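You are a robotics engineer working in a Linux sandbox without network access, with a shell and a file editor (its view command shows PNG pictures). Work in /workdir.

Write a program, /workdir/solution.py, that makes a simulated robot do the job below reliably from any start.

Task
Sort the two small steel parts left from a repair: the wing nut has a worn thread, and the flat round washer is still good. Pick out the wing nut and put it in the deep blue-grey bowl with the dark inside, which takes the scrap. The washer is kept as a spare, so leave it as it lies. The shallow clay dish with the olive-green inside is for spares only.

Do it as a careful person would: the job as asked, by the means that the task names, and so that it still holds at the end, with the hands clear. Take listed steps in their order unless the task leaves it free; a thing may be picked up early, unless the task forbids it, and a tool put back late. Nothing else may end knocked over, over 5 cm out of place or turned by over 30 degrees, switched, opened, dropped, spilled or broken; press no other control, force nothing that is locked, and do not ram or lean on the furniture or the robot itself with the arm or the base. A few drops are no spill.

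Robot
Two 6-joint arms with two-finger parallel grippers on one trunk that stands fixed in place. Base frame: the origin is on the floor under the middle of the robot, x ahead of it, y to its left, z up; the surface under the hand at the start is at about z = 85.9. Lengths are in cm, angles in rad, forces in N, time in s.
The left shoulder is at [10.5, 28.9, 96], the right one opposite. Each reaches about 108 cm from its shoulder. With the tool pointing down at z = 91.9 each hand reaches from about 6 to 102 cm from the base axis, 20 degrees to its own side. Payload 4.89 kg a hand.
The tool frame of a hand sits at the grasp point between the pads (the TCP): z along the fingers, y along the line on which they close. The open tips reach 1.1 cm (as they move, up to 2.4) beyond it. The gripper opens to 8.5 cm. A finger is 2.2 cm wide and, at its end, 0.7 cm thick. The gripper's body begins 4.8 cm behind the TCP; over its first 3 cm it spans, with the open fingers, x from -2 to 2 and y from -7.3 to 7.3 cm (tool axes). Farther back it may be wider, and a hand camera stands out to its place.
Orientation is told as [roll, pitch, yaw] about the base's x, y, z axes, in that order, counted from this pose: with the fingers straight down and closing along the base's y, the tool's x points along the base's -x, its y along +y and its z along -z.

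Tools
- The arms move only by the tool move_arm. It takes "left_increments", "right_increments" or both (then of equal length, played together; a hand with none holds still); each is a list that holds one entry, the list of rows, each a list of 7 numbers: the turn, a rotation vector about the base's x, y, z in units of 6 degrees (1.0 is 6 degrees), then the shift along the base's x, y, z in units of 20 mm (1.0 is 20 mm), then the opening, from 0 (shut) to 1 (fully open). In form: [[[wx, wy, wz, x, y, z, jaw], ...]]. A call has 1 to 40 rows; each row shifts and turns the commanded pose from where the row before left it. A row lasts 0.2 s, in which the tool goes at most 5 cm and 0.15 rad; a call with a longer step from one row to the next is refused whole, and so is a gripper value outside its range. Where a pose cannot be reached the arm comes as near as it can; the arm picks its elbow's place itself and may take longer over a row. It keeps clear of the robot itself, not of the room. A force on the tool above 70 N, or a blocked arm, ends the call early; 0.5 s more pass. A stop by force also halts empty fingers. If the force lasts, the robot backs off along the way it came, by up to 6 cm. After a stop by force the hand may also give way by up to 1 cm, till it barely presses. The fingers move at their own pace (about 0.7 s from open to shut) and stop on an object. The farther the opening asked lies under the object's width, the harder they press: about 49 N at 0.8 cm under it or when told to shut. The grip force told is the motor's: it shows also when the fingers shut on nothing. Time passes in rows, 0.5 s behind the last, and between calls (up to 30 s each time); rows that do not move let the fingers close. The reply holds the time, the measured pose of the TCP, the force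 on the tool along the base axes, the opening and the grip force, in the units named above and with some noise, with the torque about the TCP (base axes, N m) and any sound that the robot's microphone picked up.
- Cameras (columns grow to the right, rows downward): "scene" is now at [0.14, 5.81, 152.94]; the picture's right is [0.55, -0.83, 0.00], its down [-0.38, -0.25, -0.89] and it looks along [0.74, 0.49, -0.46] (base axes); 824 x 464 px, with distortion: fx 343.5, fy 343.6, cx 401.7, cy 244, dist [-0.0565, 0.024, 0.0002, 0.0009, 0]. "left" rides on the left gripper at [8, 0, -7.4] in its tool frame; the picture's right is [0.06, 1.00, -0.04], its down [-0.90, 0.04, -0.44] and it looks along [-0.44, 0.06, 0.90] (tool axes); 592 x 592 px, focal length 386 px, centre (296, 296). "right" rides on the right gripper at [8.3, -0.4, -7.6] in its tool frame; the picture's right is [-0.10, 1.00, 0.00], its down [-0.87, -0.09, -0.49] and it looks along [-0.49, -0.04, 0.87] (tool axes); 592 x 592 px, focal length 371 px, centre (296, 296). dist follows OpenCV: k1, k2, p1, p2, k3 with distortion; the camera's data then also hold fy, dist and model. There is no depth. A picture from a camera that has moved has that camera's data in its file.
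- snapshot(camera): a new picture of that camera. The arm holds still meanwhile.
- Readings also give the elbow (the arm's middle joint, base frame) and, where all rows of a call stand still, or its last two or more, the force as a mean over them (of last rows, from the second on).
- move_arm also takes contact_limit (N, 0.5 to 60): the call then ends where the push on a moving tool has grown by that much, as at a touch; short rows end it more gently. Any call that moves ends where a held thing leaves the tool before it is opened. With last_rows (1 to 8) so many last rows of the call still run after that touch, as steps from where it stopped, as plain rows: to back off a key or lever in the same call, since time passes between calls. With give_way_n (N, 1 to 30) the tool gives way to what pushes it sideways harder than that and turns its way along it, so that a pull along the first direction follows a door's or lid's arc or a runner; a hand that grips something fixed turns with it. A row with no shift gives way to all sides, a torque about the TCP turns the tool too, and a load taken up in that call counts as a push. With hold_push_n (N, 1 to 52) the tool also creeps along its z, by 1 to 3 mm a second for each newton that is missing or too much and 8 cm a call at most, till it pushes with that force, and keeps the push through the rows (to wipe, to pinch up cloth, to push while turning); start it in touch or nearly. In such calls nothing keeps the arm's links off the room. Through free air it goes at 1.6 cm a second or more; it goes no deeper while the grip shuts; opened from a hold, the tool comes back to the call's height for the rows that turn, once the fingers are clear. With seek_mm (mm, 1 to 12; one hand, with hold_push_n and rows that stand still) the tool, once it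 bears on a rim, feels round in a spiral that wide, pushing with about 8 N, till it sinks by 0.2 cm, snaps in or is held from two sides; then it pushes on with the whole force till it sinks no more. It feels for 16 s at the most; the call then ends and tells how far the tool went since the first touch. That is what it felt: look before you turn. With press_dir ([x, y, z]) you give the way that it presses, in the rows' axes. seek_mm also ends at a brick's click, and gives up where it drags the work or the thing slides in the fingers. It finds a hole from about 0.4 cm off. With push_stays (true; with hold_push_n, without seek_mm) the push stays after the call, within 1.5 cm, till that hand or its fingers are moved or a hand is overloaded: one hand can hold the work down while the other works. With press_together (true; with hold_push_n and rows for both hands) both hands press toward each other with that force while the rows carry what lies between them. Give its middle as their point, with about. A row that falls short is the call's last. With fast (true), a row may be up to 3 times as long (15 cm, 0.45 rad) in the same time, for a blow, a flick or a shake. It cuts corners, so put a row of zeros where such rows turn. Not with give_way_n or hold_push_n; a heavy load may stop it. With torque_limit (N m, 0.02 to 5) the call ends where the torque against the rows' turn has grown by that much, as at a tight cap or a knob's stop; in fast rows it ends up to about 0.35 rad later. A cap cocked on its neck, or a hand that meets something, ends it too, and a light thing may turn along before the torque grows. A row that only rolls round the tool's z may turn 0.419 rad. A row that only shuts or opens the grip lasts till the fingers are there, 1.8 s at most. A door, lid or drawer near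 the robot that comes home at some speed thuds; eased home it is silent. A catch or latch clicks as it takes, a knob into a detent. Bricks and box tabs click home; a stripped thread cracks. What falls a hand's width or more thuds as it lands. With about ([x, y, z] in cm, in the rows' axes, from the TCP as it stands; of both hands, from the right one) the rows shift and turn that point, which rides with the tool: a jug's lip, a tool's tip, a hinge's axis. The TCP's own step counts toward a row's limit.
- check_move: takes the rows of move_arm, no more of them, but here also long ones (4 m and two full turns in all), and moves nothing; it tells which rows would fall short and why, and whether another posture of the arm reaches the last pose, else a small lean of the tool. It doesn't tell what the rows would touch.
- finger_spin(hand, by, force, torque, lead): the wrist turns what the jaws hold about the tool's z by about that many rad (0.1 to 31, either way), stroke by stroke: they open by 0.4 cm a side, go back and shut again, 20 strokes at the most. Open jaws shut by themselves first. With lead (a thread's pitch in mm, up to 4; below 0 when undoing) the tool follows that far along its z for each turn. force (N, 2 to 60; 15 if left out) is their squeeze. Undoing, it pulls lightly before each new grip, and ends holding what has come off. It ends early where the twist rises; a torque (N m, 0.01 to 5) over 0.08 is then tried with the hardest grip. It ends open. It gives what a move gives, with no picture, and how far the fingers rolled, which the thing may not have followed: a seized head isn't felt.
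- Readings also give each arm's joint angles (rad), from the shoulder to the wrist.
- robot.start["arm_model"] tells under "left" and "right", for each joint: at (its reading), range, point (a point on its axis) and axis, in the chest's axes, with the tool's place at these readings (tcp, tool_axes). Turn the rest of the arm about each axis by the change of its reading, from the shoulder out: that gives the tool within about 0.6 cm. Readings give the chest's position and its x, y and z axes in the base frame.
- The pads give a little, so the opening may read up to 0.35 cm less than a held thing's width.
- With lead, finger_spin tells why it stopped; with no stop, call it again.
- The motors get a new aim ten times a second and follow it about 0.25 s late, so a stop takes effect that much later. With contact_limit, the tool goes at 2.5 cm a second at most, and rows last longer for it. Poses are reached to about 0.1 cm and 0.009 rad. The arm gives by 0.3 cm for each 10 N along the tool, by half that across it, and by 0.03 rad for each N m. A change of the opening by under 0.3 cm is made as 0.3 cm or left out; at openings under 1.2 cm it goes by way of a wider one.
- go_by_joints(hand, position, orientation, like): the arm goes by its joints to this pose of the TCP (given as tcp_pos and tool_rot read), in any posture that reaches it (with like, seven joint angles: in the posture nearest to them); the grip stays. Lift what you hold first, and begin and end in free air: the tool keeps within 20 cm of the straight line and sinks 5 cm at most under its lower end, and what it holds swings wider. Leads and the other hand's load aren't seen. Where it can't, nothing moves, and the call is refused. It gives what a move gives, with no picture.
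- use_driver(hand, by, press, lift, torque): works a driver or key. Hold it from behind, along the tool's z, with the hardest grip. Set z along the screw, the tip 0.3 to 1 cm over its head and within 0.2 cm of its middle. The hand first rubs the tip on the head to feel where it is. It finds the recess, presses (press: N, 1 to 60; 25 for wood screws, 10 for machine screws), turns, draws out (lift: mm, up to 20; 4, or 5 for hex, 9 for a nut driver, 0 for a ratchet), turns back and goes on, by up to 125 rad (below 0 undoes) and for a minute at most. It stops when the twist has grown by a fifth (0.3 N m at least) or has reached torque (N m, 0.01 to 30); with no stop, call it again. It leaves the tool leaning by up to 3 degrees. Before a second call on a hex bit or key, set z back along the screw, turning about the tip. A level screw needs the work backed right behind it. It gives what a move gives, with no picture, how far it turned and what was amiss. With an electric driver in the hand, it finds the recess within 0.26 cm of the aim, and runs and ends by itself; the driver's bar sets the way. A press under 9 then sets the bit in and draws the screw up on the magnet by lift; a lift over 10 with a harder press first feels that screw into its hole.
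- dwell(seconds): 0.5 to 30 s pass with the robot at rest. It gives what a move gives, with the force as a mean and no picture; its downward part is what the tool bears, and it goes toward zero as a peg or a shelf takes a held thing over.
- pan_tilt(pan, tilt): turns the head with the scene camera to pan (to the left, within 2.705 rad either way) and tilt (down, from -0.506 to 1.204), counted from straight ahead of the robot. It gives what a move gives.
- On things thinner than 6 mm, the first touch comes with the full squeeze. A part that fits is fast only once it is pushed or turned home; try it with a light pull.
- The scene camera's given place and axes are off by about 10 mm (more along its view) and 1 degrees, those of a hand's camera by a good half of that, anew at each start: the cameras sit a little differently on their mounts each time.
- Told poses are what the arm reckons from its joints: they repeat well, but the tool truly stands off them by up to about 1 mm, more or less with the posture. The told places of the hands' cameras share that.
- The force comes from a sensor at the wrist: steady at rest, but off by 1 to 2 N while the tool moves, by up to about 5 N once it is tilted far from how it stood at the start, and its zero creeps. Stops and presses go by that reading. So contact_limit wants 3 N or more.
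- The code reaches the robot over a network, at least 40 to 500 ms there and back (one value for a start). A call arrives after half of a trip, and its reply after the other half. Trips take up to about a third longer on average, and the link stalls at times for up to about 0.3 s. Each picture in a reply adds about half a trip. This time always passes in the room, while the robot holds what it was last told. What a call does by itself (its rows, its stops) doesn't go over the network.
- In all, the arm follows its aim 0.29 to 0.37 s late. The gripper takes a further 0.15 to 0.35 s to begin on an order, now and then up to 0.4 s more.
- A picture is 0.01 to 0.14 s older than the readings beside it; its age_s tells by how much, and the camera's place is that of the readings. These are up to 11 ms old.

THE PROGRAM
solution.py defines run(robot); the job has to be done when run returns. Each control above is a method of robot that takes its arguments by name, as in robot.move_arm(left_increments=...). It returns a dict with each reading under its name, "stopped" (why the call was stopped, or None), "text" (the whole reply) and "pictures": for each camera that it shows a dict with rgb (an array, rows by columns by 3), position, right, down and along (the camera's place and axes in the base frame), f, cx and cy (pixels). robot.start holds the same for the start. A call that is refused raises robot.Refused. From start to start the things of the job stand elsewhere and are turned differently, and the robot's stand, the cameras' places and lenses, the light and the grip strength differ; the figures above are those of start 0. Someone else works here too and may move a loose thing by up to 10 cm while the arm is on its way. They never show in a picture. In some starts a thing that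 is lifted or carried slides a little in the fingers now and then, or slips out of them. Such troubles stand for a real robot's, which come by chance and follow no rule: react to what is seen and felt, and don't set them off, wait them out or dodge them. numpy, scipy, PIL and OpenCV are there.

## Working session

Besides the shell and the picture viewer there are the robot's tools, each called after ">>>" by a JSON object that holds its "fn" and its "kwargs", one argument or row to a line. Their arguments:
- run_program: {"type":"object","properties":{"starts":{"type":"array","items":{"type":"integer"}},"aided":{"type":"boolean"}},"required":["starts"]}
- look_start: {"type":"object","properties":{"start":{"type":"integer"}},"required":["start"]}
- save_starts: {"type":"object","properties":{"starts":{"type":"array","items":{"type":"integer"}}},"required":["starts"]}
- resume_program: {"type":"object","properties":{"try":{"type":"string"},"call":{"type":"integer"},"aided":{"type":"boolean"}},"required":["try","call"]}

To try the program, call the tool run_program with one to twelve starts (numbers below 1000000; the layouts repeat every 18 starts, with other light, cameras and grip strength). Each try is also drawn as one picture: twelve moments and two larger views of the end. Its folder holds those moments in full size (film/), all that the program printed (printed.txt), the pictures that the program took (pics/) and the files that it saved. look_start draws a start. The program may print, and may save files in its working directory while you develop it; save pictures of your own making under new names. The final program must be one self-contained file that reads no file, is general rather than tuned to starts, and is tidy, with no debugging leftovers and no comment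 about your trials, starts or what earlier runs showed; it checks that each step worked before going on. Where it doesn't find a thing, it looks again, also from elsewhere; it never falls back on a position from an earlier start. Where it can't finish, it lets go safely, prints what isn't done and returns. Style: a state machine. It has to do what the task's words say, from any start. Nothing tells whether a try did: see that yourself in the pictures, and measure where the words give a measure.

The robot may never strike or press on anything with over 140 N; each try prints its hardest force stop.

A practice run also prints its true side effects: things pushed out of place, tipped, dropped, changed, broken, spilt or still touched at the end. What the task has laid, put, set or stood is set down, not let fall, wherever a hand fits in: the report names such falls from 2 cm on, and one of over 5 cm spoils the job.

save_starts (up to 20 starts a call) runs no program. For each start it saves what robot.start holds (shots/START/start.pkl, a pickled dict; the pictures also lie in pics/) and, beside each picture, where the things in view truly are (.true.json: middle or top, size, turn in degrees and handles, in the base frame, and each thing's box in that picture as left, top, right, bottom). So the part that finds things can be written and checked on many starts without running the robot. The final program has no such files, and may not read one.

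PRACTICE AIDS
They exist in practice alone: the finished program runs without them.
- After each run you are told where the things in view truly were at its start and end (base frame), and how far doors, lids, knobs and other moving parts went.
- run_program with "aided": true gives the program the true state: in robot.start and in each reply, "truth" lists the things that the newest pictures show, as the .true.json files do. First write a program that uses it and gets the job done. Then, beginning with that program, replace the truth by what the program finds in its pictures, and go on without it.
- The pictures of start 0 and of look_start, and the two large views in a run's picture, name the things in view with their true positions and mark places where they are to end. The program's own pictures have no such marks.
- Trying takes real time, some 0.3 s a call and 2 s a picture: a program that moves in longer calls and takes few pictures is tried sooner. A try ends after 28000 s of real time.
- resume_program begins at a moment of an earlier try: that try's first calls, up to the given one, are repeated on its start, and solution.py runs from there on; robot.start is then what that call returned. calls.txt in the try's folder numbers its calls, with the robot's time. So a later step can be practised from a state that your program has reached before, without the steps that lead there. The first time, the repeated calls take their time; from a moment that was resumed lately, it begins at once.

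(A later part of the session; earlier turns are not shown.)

View /tmp/m0.png

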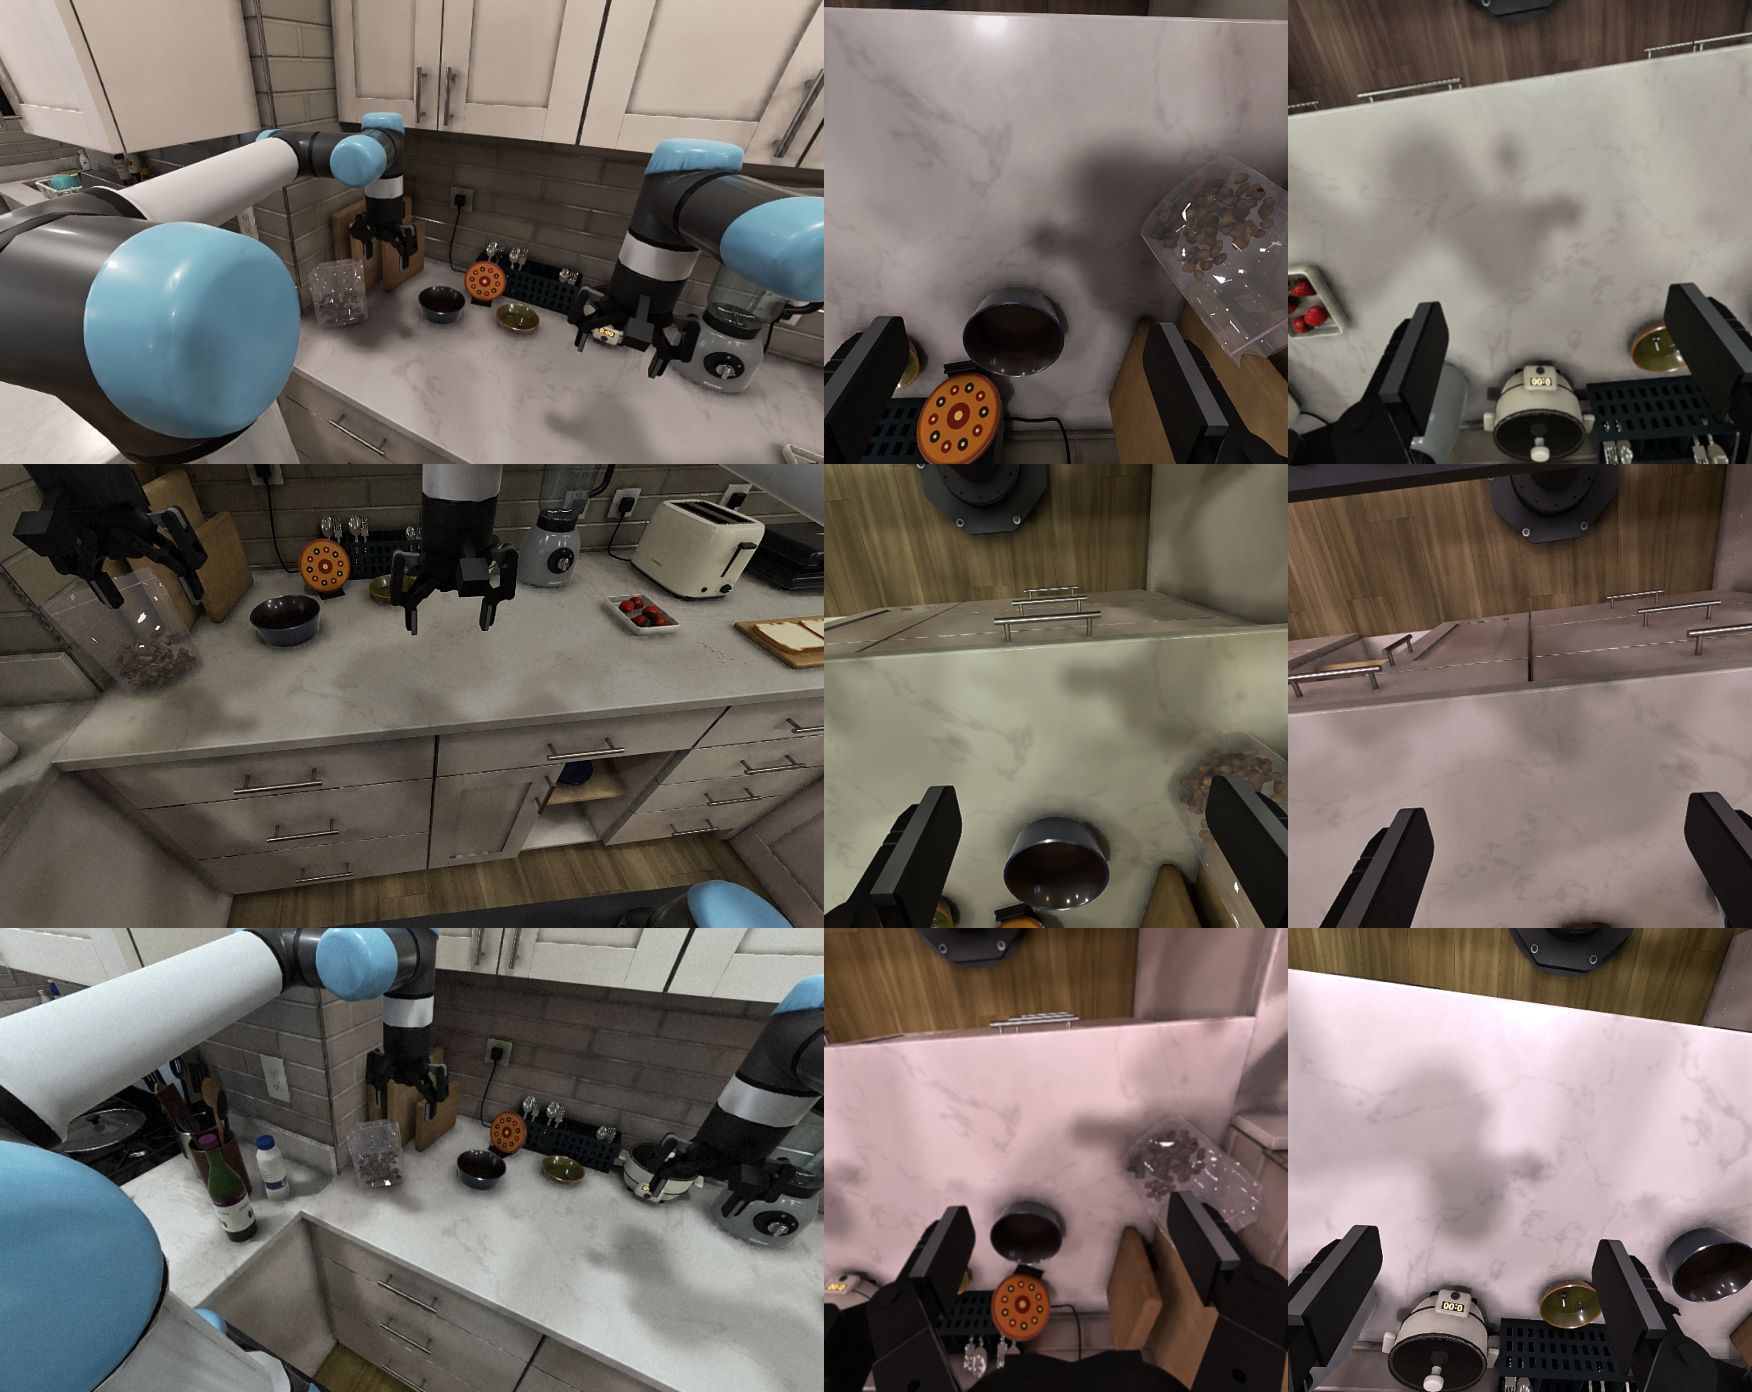

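View /tmp/m1.png

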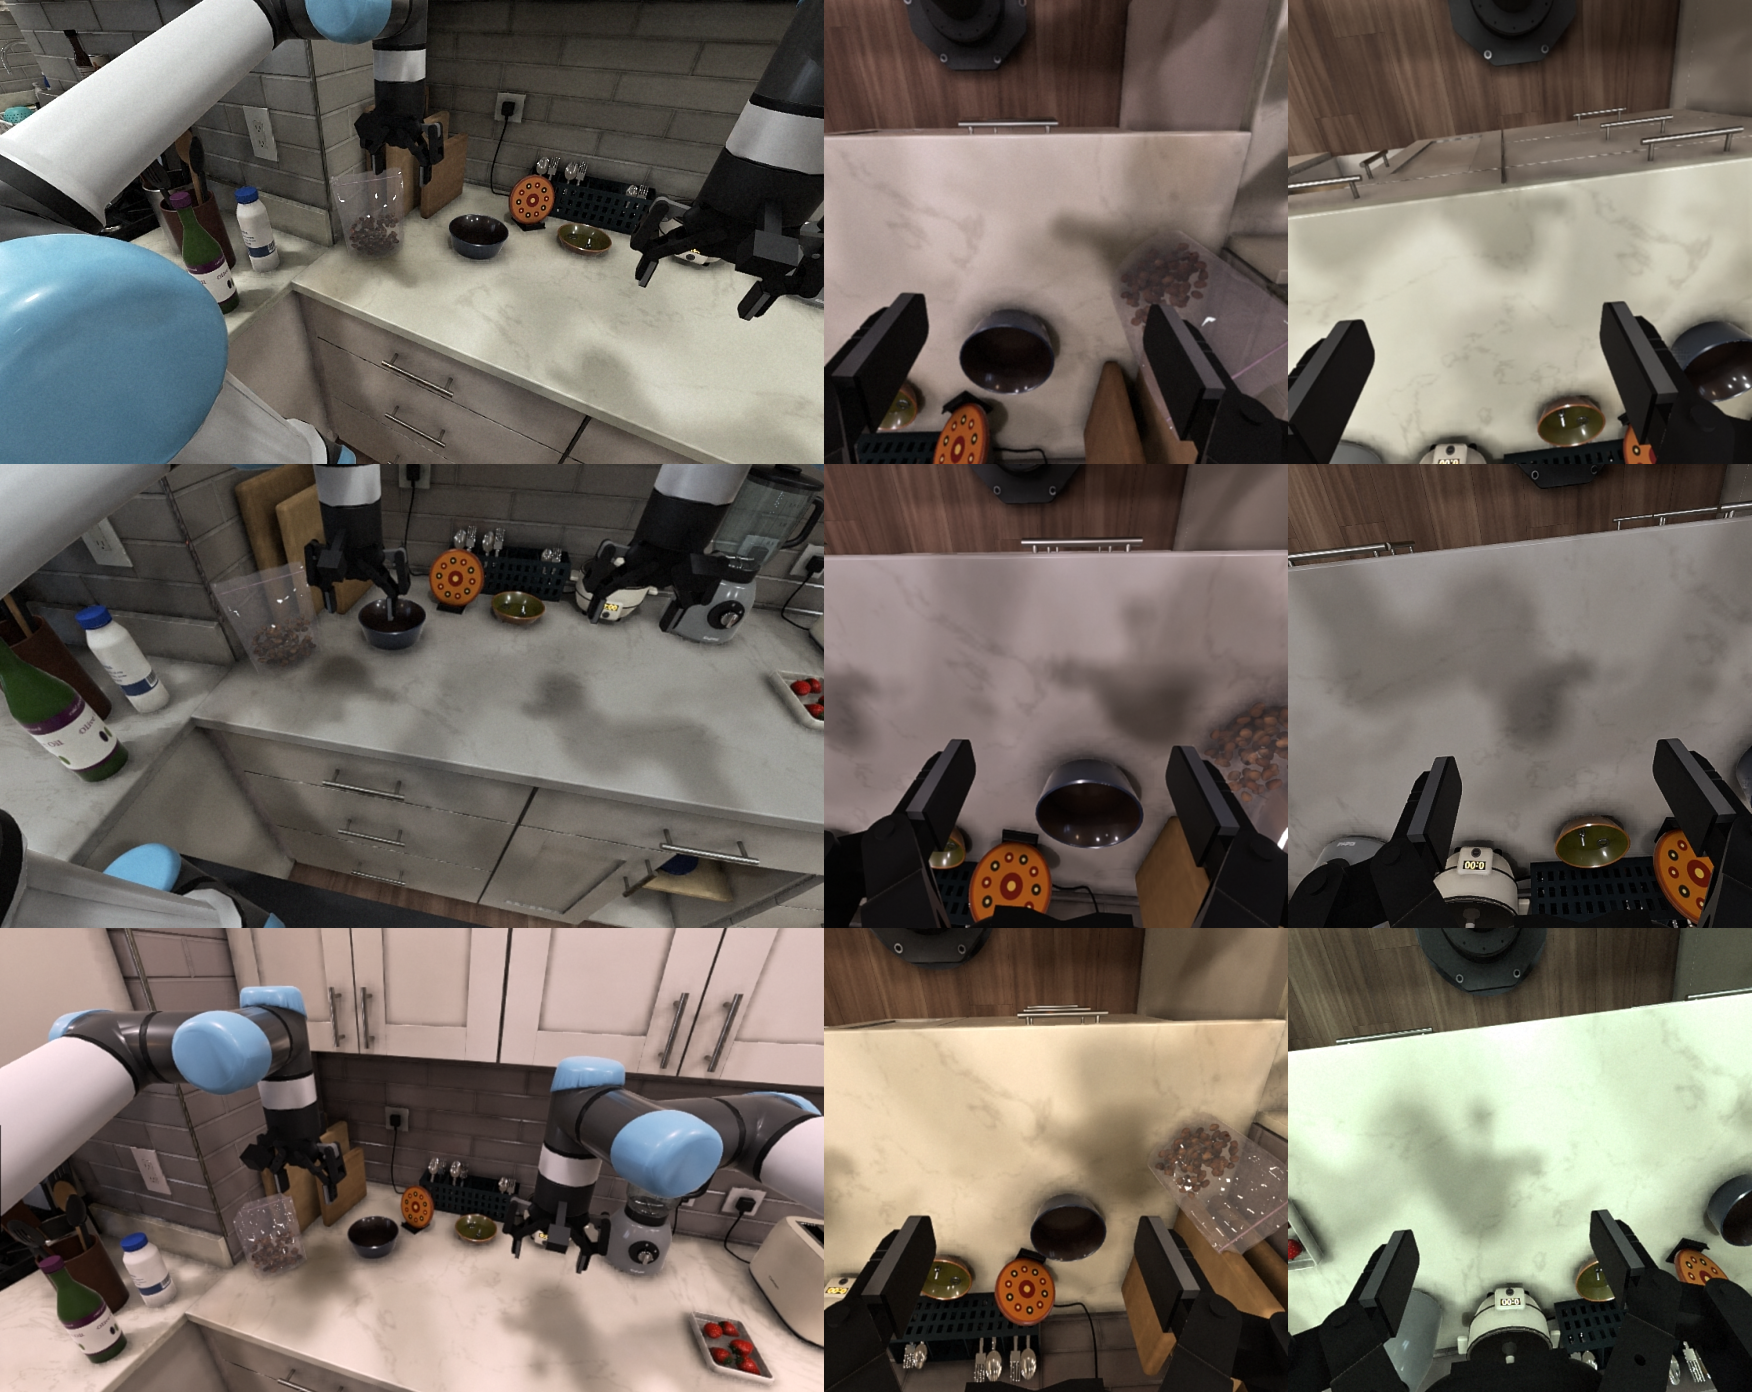

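```bash
cd /workdir; python3 -c "
import pickle,json,numpy as np,cv2
ims=[]
for s in range(6,18):
    d=pickle.load(open(f'shots/{s}/start.pkl','rb'))['pictures']
    im=cv2.resize(d['scene']['rgb'],None,fx=.75,fy=.75,interpolation=cv2.INTER_AREA)
    cv2.putText(im,str(s),(5,20),0,.7,(255,255,0),2)
    ims.append(im)
cv2.imwrite('/tmp/m.png',np.vstack([np.hstack(ims[i:i+3]) for i in range(0,12,3)])[...,::-1])
for s in range(18):
    d=pickle.load(open(f'shots/{s}/start.pkl','rb'))
    for c in ['left','right']:
        p=d['pictures'][c]
        print(s,c,np.round(p['position']-d[c+'_tcp_pos'],1),np.round(p['along'],2),p['f'],p.get('dist'),d[c+'_tool_rot'],end=' | ')
    print()
"
```

```text
0 left [-7.9  0.   7.4] [ 0.44  0.06 -0.9 ] 385.8 None [-0.002, 0.0, 0.0] | 0 right [-8.3 -0.4  7.6] [ 0.49 -0.05 -0.87] 371.0 None [0.0, 0.0, 0.0] | 
1 left [-8.1 -0.   7.6] [ 0.41 -0.01 -0.91] 387.6 None [0.0, 0.0, 0.0] | 1 right [-8.1 -0.6  7.4] [ 0.39 -0.06 -0.92] 383.1 None [0.0, -0.002, -0.002] | 
2 left [-7.7 -0.1  7.3] [ 0.49 -0.06 -0.87] 351.6 None [0.0, 0.0, -0.002] | 2 right [-7.7  0.5  7.8] [ 0.42  0.06 -0.9 ] 346.1 None [0.0, -0.002, -0.002] | 
3 left [-7.7 -0.5  7.9] [ 0.39  0.04 -0.92] 353.1 None [0.0, 0.0, 0.0] | 3 right [-8.3  0.2  7.9] [ 0.44  0.04 -0.9 ] 375.0 None [0.0, 0.0, 0.0] | 
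4 left [-7.9  0.4  7.8] [ 0.5  -0.07 -0.86] 337.9 None [0.0, -0.002, 0.0] | 4 right [-7.9 -0.3  7.7] [ 0.5  -0.04 -0.86] 357.5 None [0.0, -0.002, -0.002] | 
5 left [-7.5  0.3  7.4] [ 0.48  0.06 -0.87] 373.0 None [0.0, 0.002, -0.003] | 5 right [-8.1  0.5  7.8] [ 0.43  0.06 -0.9 ] 334.8 None [0.0, 0.0, 0.0] | 
6 left [-8.  -0.4  7.9] [ 0.41 -0.01 -0.91] 411.2 None [0.0, -0.002, 0.0] | 6 right [-7.8 -0.2  7.6] [ 0.45 -0.01 -0.89] 403.8 None [0.002, -0.002, 0.0] | 
7 left [-8.1 -0.2  7.9] [ 0.47 -0.04 -0.88] 382.6 None [0.0, 0.0, 0.0] | 7 right [-8.   0.2  7.5] [ 0.39 -0.02 -0.92] 337.6 None [0.002, 0.002, 0.0] | 
8 left [-7.6 -0.7  7.4] [ 0.43 -0.02 -0.9 ] 396.2 None [0.0, 0.0, 0.002] | 8 right [-8.   0.4  7.9] [ 0.37 -0.03 -0.93] 333.8 None [0.0, 0.0, 0.0] | 
9 left [-7.6 -0.4  7.3] [ 0.36 -0.04 -0.93] 330.3 None [0.0, 0.002, 0.0] | 9 right [-7.8  0.3  8.1] [ 0.39  0.06 -0.92] 335.8 None [0.0, 0.0, -0.002] | 
10 left [-8.  -0.4  7.4] [ 0.46  0.05 -0.89] 386.6 None [0.0, 0.0, -0.002] | 10 right [-7.9  0.   7.7] [ 0.43 -0.02 -0.9 ] 379.9 None [0.0, -0.002, 0.0] | 
11 left [-8.1  0.4  7.7] [ 0.45  0.03 -0.89] 353.3 None [0.0, -0.002, -0.002] | 11 right [-8.2  0.6  8. ] [ 0.38  0.04 -0.93] 356.4 None [0.003, 0.002, 0.0] | 
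12 left [-8.3  0.2  7.7] [ 0.38 -0.04 -0.93] 351.5 None [0.0, 0.0, 0.001] | 12 right [-8.3 -0.4  7.9] [ 0.42  0.06 -0.91] 362.8 None [0.0, 0.0, 0.0] | 
13 left [-7.3  0.   7.4] [ 0.46 -0.06 -0.89] 355.2 None [0.0, 0.0, 0.0] | 13 right [-7.7  0.   7.7] [ 0.49  0.02 -0.87] 408.6 None [0.0, 0.0, 0.0] | 
14 left [-7.9  0.1  7.6] [ 0.35 -0.03 -0.94] 332.0 None [0.0, 0.0, 0.0] | 14 right [-8.   0.   7.4] [ 0.49  0.   -0.87] 401.7 None [0.0, 0.0, 0.0] | 
15 left [-8.1  0.5  7.6] [ 0.5  -0.06 -0.86] 372.5 None [0.0, 0.0, 0.001] | 15 right [-7.8 -0.4  7.6] [ 0.44  0.01 -0.9 ] 357.6 None [0.0, 0.0, 0.0] | 
16 left [-7.6 -0.3  7.6] [ 0.46 -0.03 -0.89] 365.3 None [0.0, -0.002, -0.002] | 16 right [-8.3 -0.2  7.9] [ 0.49  0.   -0.87] 354.5 None [0.0, 0.0, 0.0] | 
17 left [-7.7 -0.7  7.4] [ 0.43 -0.02 -0.9 ] 343.0 None [0.0, 0.0, -0.002] | 17 right [-7.8  0.1  8. ] [ 0.5  -0.   -0.87] 394.5 None [0.0, 0.0, 0.0] | 
```

View /tmp/m.png

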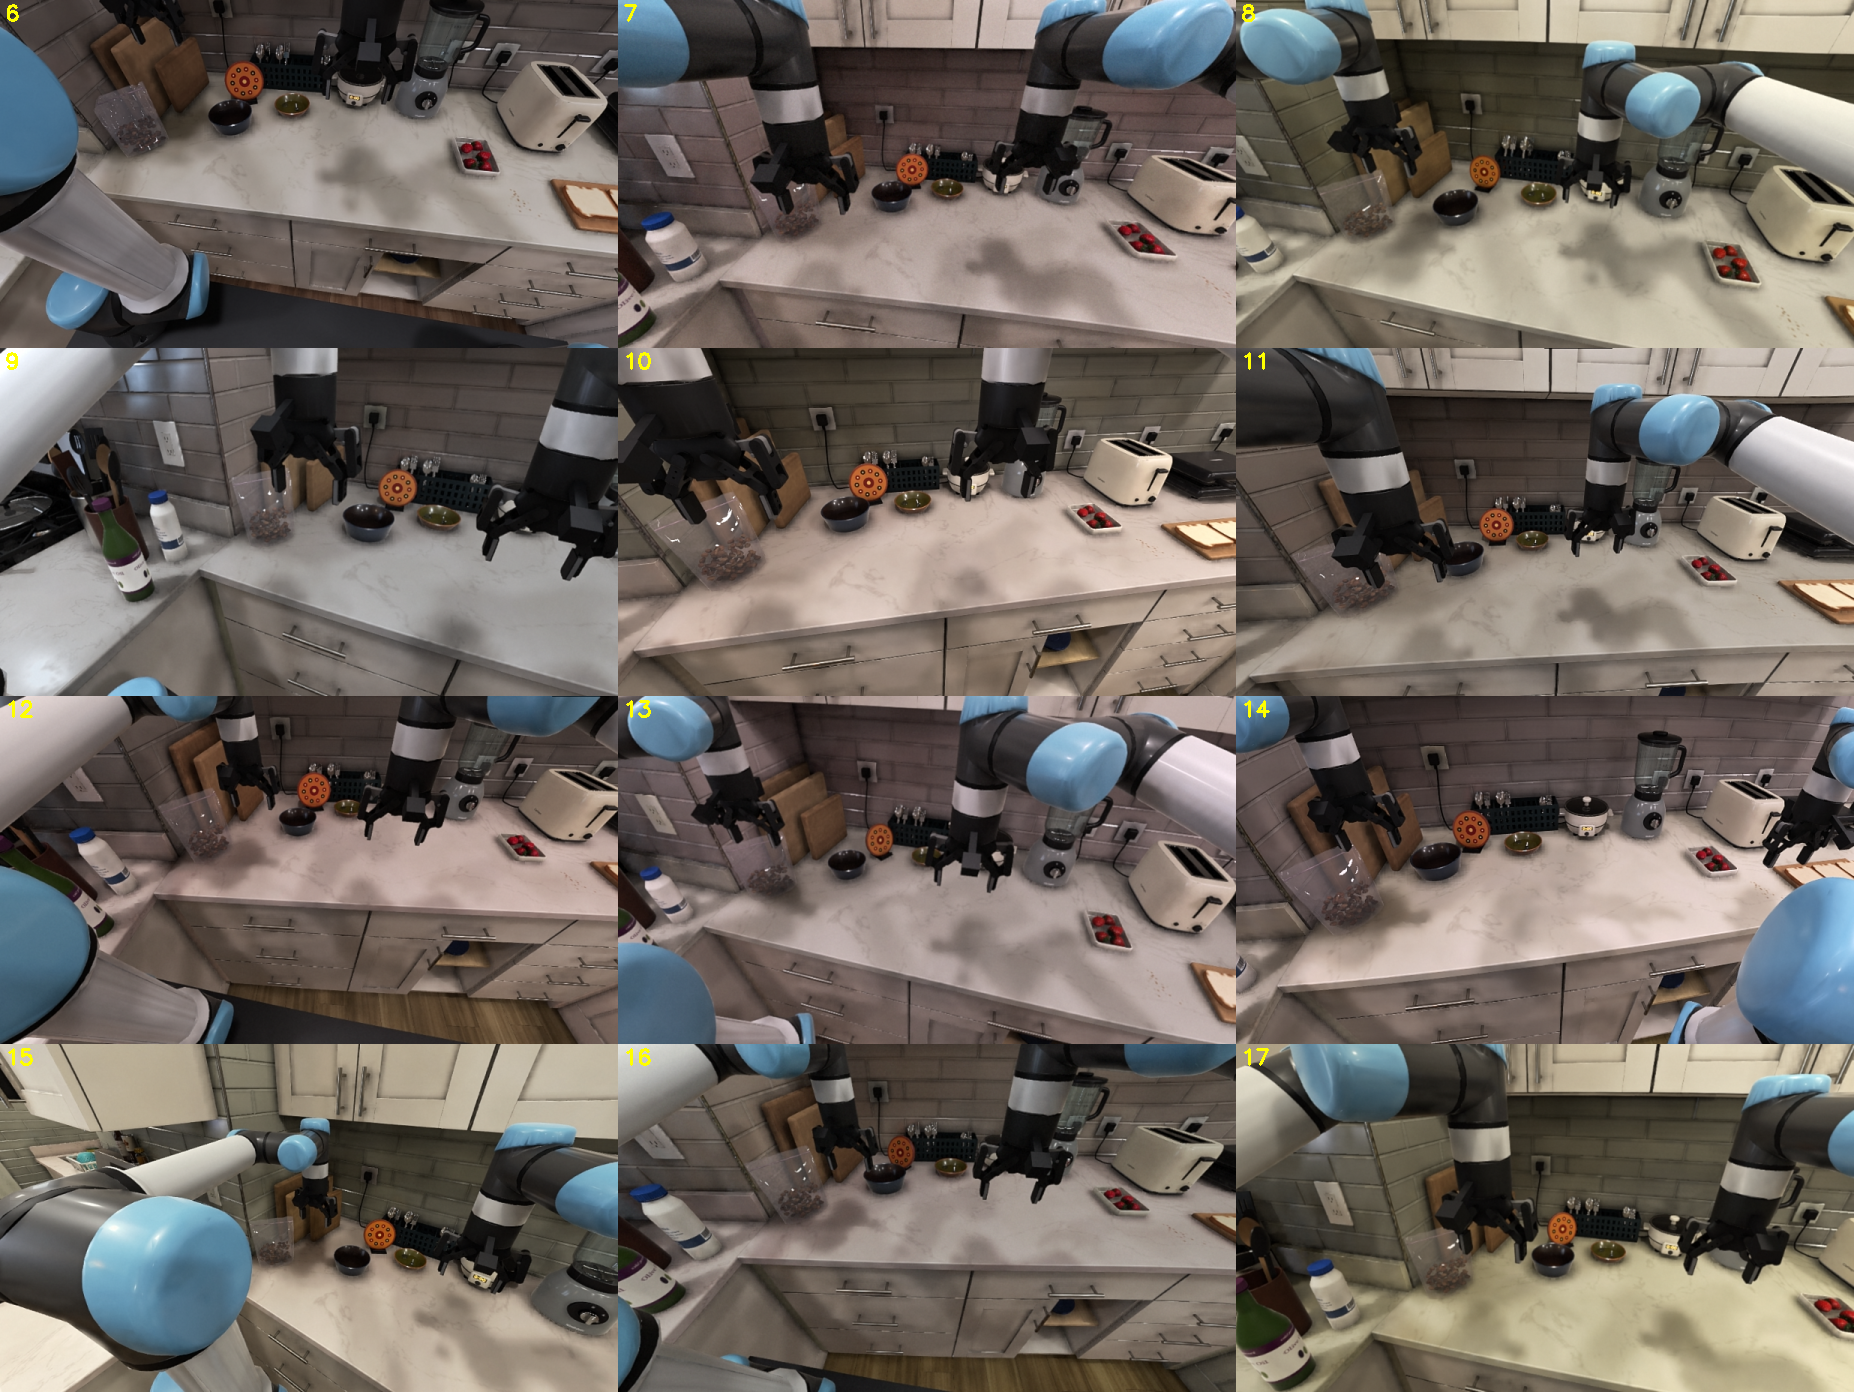

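```bash
mkdir -p /workdir/dev; cd /workdir/dev; cat > kin.py <<'EOF'
import numpy as np
from scipy.spatial.transform import Rotation as Rot

def rot(v):
    return Rot.from_rotvec(v).as_matrix()

def lean(heading, tilt):
    c, s = np.cos(heading), np.sin(heading)
    z = np.array([np.sin(tilt) * c, np.sin(tilt) * s, -np.cos(tilt)])
    x = np.array([np.cos(tilt) * c, np.cos(tilt) * s, np.sin(tilt)])
    return np.column_stack([x, np.cross(z, x), z])

class Kin:
    def __init__(self, start, side):
        m = start["arm_model"][side]
        C = np.array(start["chest axes"]).T
        o = np.array(start["chest position"])
        self.at = np.array(m["at"]); self.range = np.array(m["range"])
        self.point = np.array(m["point"]) @ C.T + o
        self.axis = np.array(m["axis"]) @ C.T
        self.tcp = C @ m["tcp"] + o
        self.axes = C @ np.array(m["tool_axes"]).T
    def fk(self, q):
        R, t = np.eye(3), np.zeros(3)
        P, A = [], []
        Rs = rot(self.axis * (q - self.at)[:, None])
        for p, a, r in zip(self.point, self.axis, Rs):
            P.append(R @ p + t); A.append(R @ a)
            t = t + R @ (p - r @ p); R = R @ r
        return R @ self.tcp + t, R @ self.axes, np.array(P), np.array(A)
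    def ik(self, pos, axes, q):
        q = np.array(q, float)
        for _ in range(60):
            p, R, P, A = self.fk(q)
            e = np.r_[(pos - p) / 30, Rot.from_matrix(axes @ R.T).as_rotvec()]
            if np.abs(e).max() < 1e-3: return q
            J = np.vstack([np.cross(A, p - P).T / 30, A.T])
            d = J.T @ np.linalg.solve(J @ J.T + 1e-4 * np.eye(6), e)
            q = q + d * min(1, .3 / np.abs(d).max())
            q[3] = max(q[3], .05)
        return None
EOF
python3 -c "
from kin import *
import pickle,json
for s in range(18):
    d=pickle.load(open(f'../shots/{s}/start.pkl','rb'))
    T={t['name']:t for t in json.load(open(f'../shots/{s}/pics/000_scene.true.json'))['things']}
    n=T.get('wing nut',dict(centre=[94.9,-6.7,99.3],yaw=-8))
    k=Kin(d,'left')
    p=np.array(n['centre']); v=p-k.point[0]; r=np.hypot(*v[:2]); h=np.arctan2(v[1],v[0])+np.arcsin(13.3/r)
    out=[]
    for de in (12,20,30):
      for th in range(10,70,2):
        q=k.ik(p+[0,0,2],lean(h+np.radians(de),np.radians(th)),[-h,.9,0,.8,1.5,1.57,-2.9])
        if q is not None and q[3]>.3: out.append((de,th,np.round(q[[3,6]],2).tolist())); break
    print(s,round(r,1),'plane',round(np.degrees(h)),'nut yaw',n['yaw'],out)
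"

```

```text
0 81.0 plane -7 nut yaw 6.0 [(12, 10, [1.18, -2.93]), (20, 10, [1.17, -2.78]), (30, 10, [1.15, -2.6])]
1 101.4 plane -21 nut yaw -8 [(12, 38, [0.33, -2.95]), (20, 42, [0.36, -2.83]), (30, 48, [0.32, -2.69])]
2 96.0 plane -20 nut yaw 8.0 [(12, 16, [0.36, -2.93]), (20, 18, [0.4, -2.78]), (30, 20, [0.39, -2.6])]
3 93.4 plane -17 nut yaw 8.0 [(12, 16, [0.4, -2.93]), (20, 16, [0.35, -2.78]), (30, 18, [0.35, -2.6])]
4 98.8 plane -25 nut yaw 2.0 [(12, 32, [0.39, -2.94]), (20, 34, [0.37, -2.8]), (30, 38, [0.34, -2.64])]
5 81.3 plane -8 nut yaw -8.0 [(12, 10, [1.18, -2.93]), (20, 10, [1.16, -2.78]), (30, 10, [1.14, -2.6])]
6 77.5 plane -9 nut yaw 20.0 [(12, 10, [1.32, -2.92]), (20, 10, [1.31, -2.78]), (30, 10, [1.29, -2.6])]
7 101.6 plane -26 nut yaw -6.0 [(12, 36, [0.33, -2.94]), (20, 40, [0.36, -2.82]), (30, 46, [0.33, -2.68])]
8 80.0 plane -11 nut yaw 17.0 [(12, 10, [1.2, -2.93]), (20, 10, [1.19, -2.78]), (30, 10, [1.17, -2.6])]
9 99.2 plane -17 nut yaw 19.0 [(12, 32, [0.35, -2.94]), (20, 34, [0.33, -2.8]), (30, 40, [0.37, -2.65])]
10 97.0 plane -20 nut yaw 19.0 [(12, 24, [0.35, -2.93]), (20, 26, [0.36, -2.79]), (30, 28, [0.3, -2.61])]
11 101.6 plane -24 nut yaw -23.0 [(12, 40, [0.36, -2.95]), (20, 42, [0.3, -2.83]), (30, 50, [0.31, -2.7])]
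12 98.6 plane -16 nut yaw -1.0 [(12, 28, [0.31, -2.93]), (20, 30, [0.31, -2.79]), (30, 36, [0.38, -2.63])]
13 86.0 plane -11 nut yaw 9.0 [(12, 10, [0.91, -2.93]), (20, 10, [0.9, -2.78]), (30, 10, [0.87, -2.6])]
14 94.8 plane -20 nut yaw -14.0 [(12, 18, [0.38, -2.93]), (20, 18, [0.32, -2.78]), (30, 20, [0.3, -2.6])]
15 81.2 plane -12 nut yaw 2.0 [(12, 10, [1.15, -2.92]), (20, 10, [1.14, -2.78]), (30, 10, [1.12, -2.6])]
16 98.1 plane -16 nut yaw 1.0 [(12, 30, [0.36, -2.93]), (20, 32, [0.35, -2.8]), (30, 36, [0.34, -2.63])]
17 92.9 plane -19 nut yaw 0.0 [(12, 14, [0.37, -2.93]), (20, 14, [0.32, -2.78]), (30, 16, [0.34, -2.6])]
```

```bash
cd /workdir; cat dev/kin.py > solution.py; cat >> solution.py <<'EOF'

import pickle
R0 = np.diag([-1., 1, -1])
class Hand:
    def __init__(s, robot, side):
        s.robot, s.side, s.r, s.jaw = robot, side, robot.start, 1.0
    @property
    def pos(s): return np.array(s.r[s.side + "_tcp_pos"])
    @property
    def axes(s): return Rot.from_euler("xyz", s.r[s.side + "_tool_rot"]).as_matrix() @ R0
    def step(s, turn, shift, jaw=None, speed=3., **kw):
        if jaw is not None: s.jaw = jaw
        n = int(max(1, np.ceil(np.linalg.norm(turn) / .13), np.ceil(np.linalg.norm(shift) / speed)))
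        row = np.r_[np.degrees(turn) / 6 / n, np.array(shift) / 2 / n, s.jaw].tolist()
        s.r = s.robot.move_arm(**{s.side + "_increments": [[row] * n]}, **kw)
        print(s.r["t"], s.r["stopped"], s.pos, s.r[s.side+"_joint angles"], s.r[s.side+"_contact_force"], s.r[s.side+"_grip_width"], s.r[s.side+"_finger_force"], list(s.r["pictures"]))
    def go(s, pos, axes, **kw):
        print('goal', np.round(pos,2))
        s.step(Rot.from_matrix(axes @ s.axes.T).as_rotvec(), pos - s.pos, **kw)

def run(robot):
    T = {t["name"]: t for t in (robot.start["truth"]["things"] if isinstance(robot.start["truth"], dict) else robot.start["truth"])}
    print(T)
    L, R = Hand(robot, "left"), Hand(robot, "right")
    log = []
    def snap(cam="left"):
        r = robot.snapshot(camera=cam); log.append(r)
    R.go(np.array([40, -52, R.pos[2]]), R.axes)
    print(R.r["text"])
    nut = np.array(T["wing nut"]["centre"]); bowl = np.array(T["blue dish"]["centre"]); top = T["blue dish"]["foot_top_z"][0]
    L.go(np.array([45, 20, L.pos[2]]), L.axes)
    L.step([0, 0, -2.85], [0, 0, 0])
    h = np.radians(8)
    L.go(np.array([58, 20, top + 25]), lean(h, np.radians(55))); snap()
    r = robot.pan_tilt(pan=.15, tilt=.55); print(list(r["pictures"])); snap("scene")
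    print(log[-1]["text"])
    A = lean(h, np.radians(35))
    L.go(nut + [-10, 0, 14], lean(h, np.radians(45))); snap()
    L.go(nut + [-3, 0, 7], A); snap()
    L.go(nut + [-3, 0, 7], A, jaw=.35); snap()
    L.go(nut + [0, 0, 3], A); snap()
    L.go(nut + [0, 0, 0], A, speed=.2, contact_limit=4); snap()
    print(L.r["text"])
    L.step([0, 0, 0], [0, 0, .3])
    L.step([0, 0, 0], [0, 0, 0], jaw=0); snap()
    L.step([0, 0, 0], [-2, 0, 9]); snap()
    A = lean(np.radians(25), np.radians(25))
    L.go(bowl + [0, 0, 7], A); snap()
    L.go(bowl + [0, 0, -3], A, speed=.3, contact_limit=4); snap()
    L.step([0, 0, 0], [0, 0, 0], jaw=.35); snap()
    L.step([0, 0, 0], [0, 0, 9]); snap()
    L.step([0, 0, 0], [-15, 0, 3], jaw=1); snap()
    pickle.dump(log, open("log.pkl", "wb"))
EOF
```

```text
(no output)
```

>>> {"fn": "run_program", "kwargs": {
  "starts": [0],
  "aided": true
}}

```text
start 0: the program ran to its end; ended at 43 s after 32 calls; force stops 0; side effects: none; picture: runs/002_start0/film.png
truly, at the start (base frame, cm): wing nut middle [83.6, 18.7, 87.4], turned 6.0 degrees; blue dish middle [77.2, 41.1, 88.5], turned 165.0 degrees; washer middle [86.8, 22.6, 86.6], turned 6.0 degrees; bag of nuts middle [60.2, 65.9, 92.0]; small cutting board middle [86.0, 59.9, 95.9], turned -7.0 degrees; medium cutting board middle [84.7, 67.4, 98.7], turned -1.0 degrees
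truly, at the end (base frame, cm): wing nut middle [76.7, 40.9, 87.4], turned 24.0 degrees; blue dish middle [77.2, 41.1, 88.5], turned 165.0 degrees; bag of nuts middle [60.2, 65.9, 92.0]; wide drawer cabinet top drawer middle [64.1, 43.6, 71.1], slid to 0.0 (shut 0.0, open 49.1); small cutting board middle [86.0, 59.9, 95.9], turned -7.0 degrees; painted plate middle [90.8, 33.0, 92.7], turned -76.0 degrees; plate stand middle [90.1, 32.8, 91.2], turned -76.0 degrees; clay dish middle [84.8, 20.1, 87.3], turned 6.0 degrees; medium cutting board middle [84.7, 67.4, 98.7], turned -1.0 degrees; slice of bread middle [56.1, -66.5, 88.1]; strawberry middle [64.9, -42.6, 87.7], turned 72.0 degrees; large cutting board middle [84.5, 73.9, 99.8], turned 2.0 degrees; spoon middle [100.7, 35.8, 93.0], turned 2.0 degrees; fork middle [100.9, 33.0, 93.0], turned 2.0 degrees; strawberry middle [66.1, -38.2, 87.7], turned -158.0 degrees; strawberry middle [68.9, -42.8, 87.8], turned 120.0 degrees
truly, parts that move: rice cooker cook button slides from 0 (shut) to 1 (open) mm: -0 at the start, -0 to -0 on the way, -0 at the end; wide drawer cabinet top drawer slides from 0 (shut) to 491 (open) mm: 0 at the start, 0 to 0 on the way, 0 at the end
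0.0, 1.576, 2.761, 1.756, -2.873] [-1.3, -0.1, 0.4] 3.0 0.0 []
goal [83.6 18.7 90.4]
22.9 None [83.55 18.74 90.46] [0.18, 0.707, 0.0, 1.506, 2.8, 1.752, -2.88] [-1.2, 0.0, 0.5] 3.0 0.1 []
goal [83.6 18.7 87.4]
25.7 stopped in row 11 (left hand): the force on the tool changed by as much as was asked; the commanded pose now lies on the row's line, as far along as the tool got [83.58 18.74 89.02] [0.182, 0.73, 0.0, 1.517, 2.84, 1.759, -2.871] [-0.6, 0.3, 1.9] 3.0 0.0 []
t: 25.7
left_tcp_pos: [83.58, 18.74, 89.02]
left_tool_rot: [-0.002, 0.62, -2.997]
left_contact_force: [-0.6, 0.3, 1.9]
left_ft_torque: [-0.05, -0.01, 0.06]
left_grip_width: 3.0
left_finger_force: 0.0
left_joint angles: [0.182, 0.73, 0.0, 1.517, 2.84, 1.759, -2.871]
left_elbow: [33.69, 36.18, 127.68]
right_tcp_pos: [40.0, -52.05, 115.92]
right_tool_rot: [0.0, 0.0, 0.0]
right_contact_force: [-0.7, 0.3, -0.3]
right_ft_torque: [-0.04, -0.09, 0.0]
right_grip_width: 8.51
right_finger_force: 0.1
right_joint angles: [-0.675, -0.387, 0.0, 1.836, 1.449, 1.571, -0.674]
right_elbow: [-6.1, -31.39, 135.31]
left joints allow a turn about the tool's z of: [0.175, -5.934]
chest position: [0.01, 0.01, 96.0]
chest axes: [[1.0, 0.0, 0.0], [0.0, 1.0, 0.0], [0.0, 0.0, 1.0]]
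head pan, tilt: [0.15, 0.55]
stopped in row 11 (left hand): the force on the tool changed by as much as was asked; the commanded pose now lies on the row's line, as far along as the tool got
26.8 None [83.55 18.76 89.33] [0.182, 0.726, 0.0, 1.515, 2.833, 1.759, -2.871] [-0.8, 0.3, 0.2] 3.0 0.1 []
28.3 None [83.55 18.76 89.34] [0.182, 0.724, 0.0, 1.515, 2.833, 1.759, -2.871] [-1.1, 0.1, 0.6] 1.12 48.8 []
30.0 None [81.54 18.7  98.25] [0.188, 0.571, 0.0, 1.517, 2.677, 1.763, -2.868] [-1.1, 0.3, 0.5] 1.12 48.7 []
goal [77.2 41.1 95.5]
32.4 None [77.19 41.13 95.62] [-0.136, 0.447, 0.0, 1.684, 2.546, 1.691, -2.868] [-0.5, 0.0, 0.1] 1.12 48.5 []
goal [77.2 41.1 85.5]
37.7 stopped in row 23 (left hand): the force on the tool changed by as much as was asked; the commanded pose now lies on the row's line, as far along as the tool got [77.27 41.14 89.4 ] [-0.136, 0.534, 0.0, 1.737, 2.688, 1.691, -2.869] [-0.4, 0.2, 2.0] 1.12 49.0 []
39.1 None [77.27 41.14 89.4 ] [-0.136, 0.534, 0.0, 1.737, 2.688, 1.689, -2.869] [-0.7, 0.2, 0.9] 3.0 0.0 []
40.5 None [77.24 41.14 98.39] [-0.136, 0.414, 0.0, 1.651, 2.482, 1.689, -2.869] [-0.6, 0.1, 0.5] 3.0 0.1 []
42.6 None [ 62.25  41.11 101.38] [-0.182, 0.047, 0.0, 2.039, 2.513, 1.67, -2.909] [-0.6, 0.3, 0.4] 8.51 0.1 []
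```

```bash
cd /workdir; ls runs/002_start0 runs/002_start0/pics; head -c 1500 runs/002_start0/printed.txt; cat > dev/mont.py <<'EOF'
import sys,glob,cv2,numpy as np
def mont(ims,cols,out='/tmp/m.png',size=None):
    if size: ims=[cv2.resize(i,(size,int(size*i.shape[0]/i.shape[1])),interpolation=cv2.INTER_AREA) for i in ims]
    h=max(i.shape[0] for i in ims); w=max(i.shape[1] for i in ims)
    ims=[np.pad(i,((0,h-i.shape[0]),(0,w-i.shape[1]),(0,0))) for i in ims]
    while len(ims)%cols: ims.append(np.zeros_like(ims[0]))
    cv2.imwrite(out,np.vstack([np.hstack(ims[i:i+cols]) for i in range(0,len(ims),cols)]))
if __name__=='__main__':
    fs=sorted(glob.glob(sys.argv[1]))
    ims=[]
    for f in fs:
        i=cv2.imread(f); cv2.putText(i,f.split('/')[-1][:3],(5,25),0,.9,(0,255,255),2); ims.append(i)
    mont(ims,int(sys.argv[2]),size=int(sys.argv[3]))
EOF
python3 dev/mont.py 'runs/002_start0/pics/*left.png' 4 480
```

```text
runs/002_start0:
calls.txt
film
film.png
log.pkl
pics
printed.txt
solution.py

runs/002_start0/pics:
000_left.json
000_left.png
000_right.json
000_right.png
000_scene.json
000_scene.png
007_left.json
007_left.png
009_scene.json
009_scene.png
011_left.json
011_left.png
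013_left.json
013_left.png
016_left.json
016_left.png
018_left.json
018_left.png
020_left.json
020_left.png
024_left.json
024_left.png
026_left.json
026_left.png
029_left.json
029_left.png
032_left.json
032_left.png
034_left.json
034_left.png
036_left.json
036_left.png
038_left.json
038_left.png
{'wing nut': {'name': 'wing nut', 'centre': [83.6, 18.7, 87.4], 'size': [3.4, 1.1, 1.9], 'yaw': 6.0, 'tilt': 0, 'foot_top_z': [86.5, 88.3]}, 'blue dish': {'name': 'blue dish', 'centre': [77.2, 41.1, 88.5], 'size': [14.1, 14.1, 5.1], 'yaw': 165.0, 'tilt': 0, 'foot_top_z': [85.9, 91.0]}, 'washer': {'name': 'washer', 'centre': [86.8, 22.6, 86.6], 'size': [2.1, 2.1, 0.2], 'yaw': 6.0, 'tilt': 0, 'foot_top_z': [86.5, 86.7]}, 'bag of nuts': {'name': 'bag of nuts', 'centre': [60.2, 65.9, 92.0], 'corners': [[58.0, 74.9, 97.0], [51.5, 66.6, 86.7], [62.4, 58.0, 86.5], [69.4, 65.7, 96.9]], 'top_z': 98.9}, 'small cutting board': {'name': 'small cutting board', 'centre': [86.0, 59.9, 95.9], 'size': [20.2, 2.8, 19.9], 'yaw': -7.0, 'tilt': 0, 'foot_top_z': [85.9, 105.9]}, 'medium cutting board': {'name': 'medium cutting board', 'centre': [84.7, 67.4, 98.7], 'size': [31.0, 3.0, 25.6], 'yaw': -1.0, 'tilt': 0, 'foot_top_z': [85.9, 111.5]}}
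goal [ 40.   -52.   115.94]
4.4 None [ 40.   -52.07 115.93] [-0.677, -0.387, 0.0, 1.836, 1.447, 1.569, -0.677] [-0.5, 0.3, -0.1] 8.51 0.0 []
t: 4.4
left_tcp_pos: [52.92, 43.83, 115.15]
left_tool_rot: [-0.002, 0.0, 0.0]
left_contact_force: [0.0, -0.1, 0.1]
left_ft_torque: [0.0, 0.0, 0.0]
left_grip_width: 8.51
left_finger_force: 0.0
left_joint angles: [-0.33, -0.099, 0.0, 1.642, 1.545, 1.569, -0.33]
left_elbow: [2.29, 40.02, 138.3]
right_tcp_pos: [40.0, -52.07, 115.93]
right_tool_rot: [0.001, 0.0, 0.0]
right_contact_force: [-0.5, 0.3, -0.1]
right_ft_torque: [-0
```

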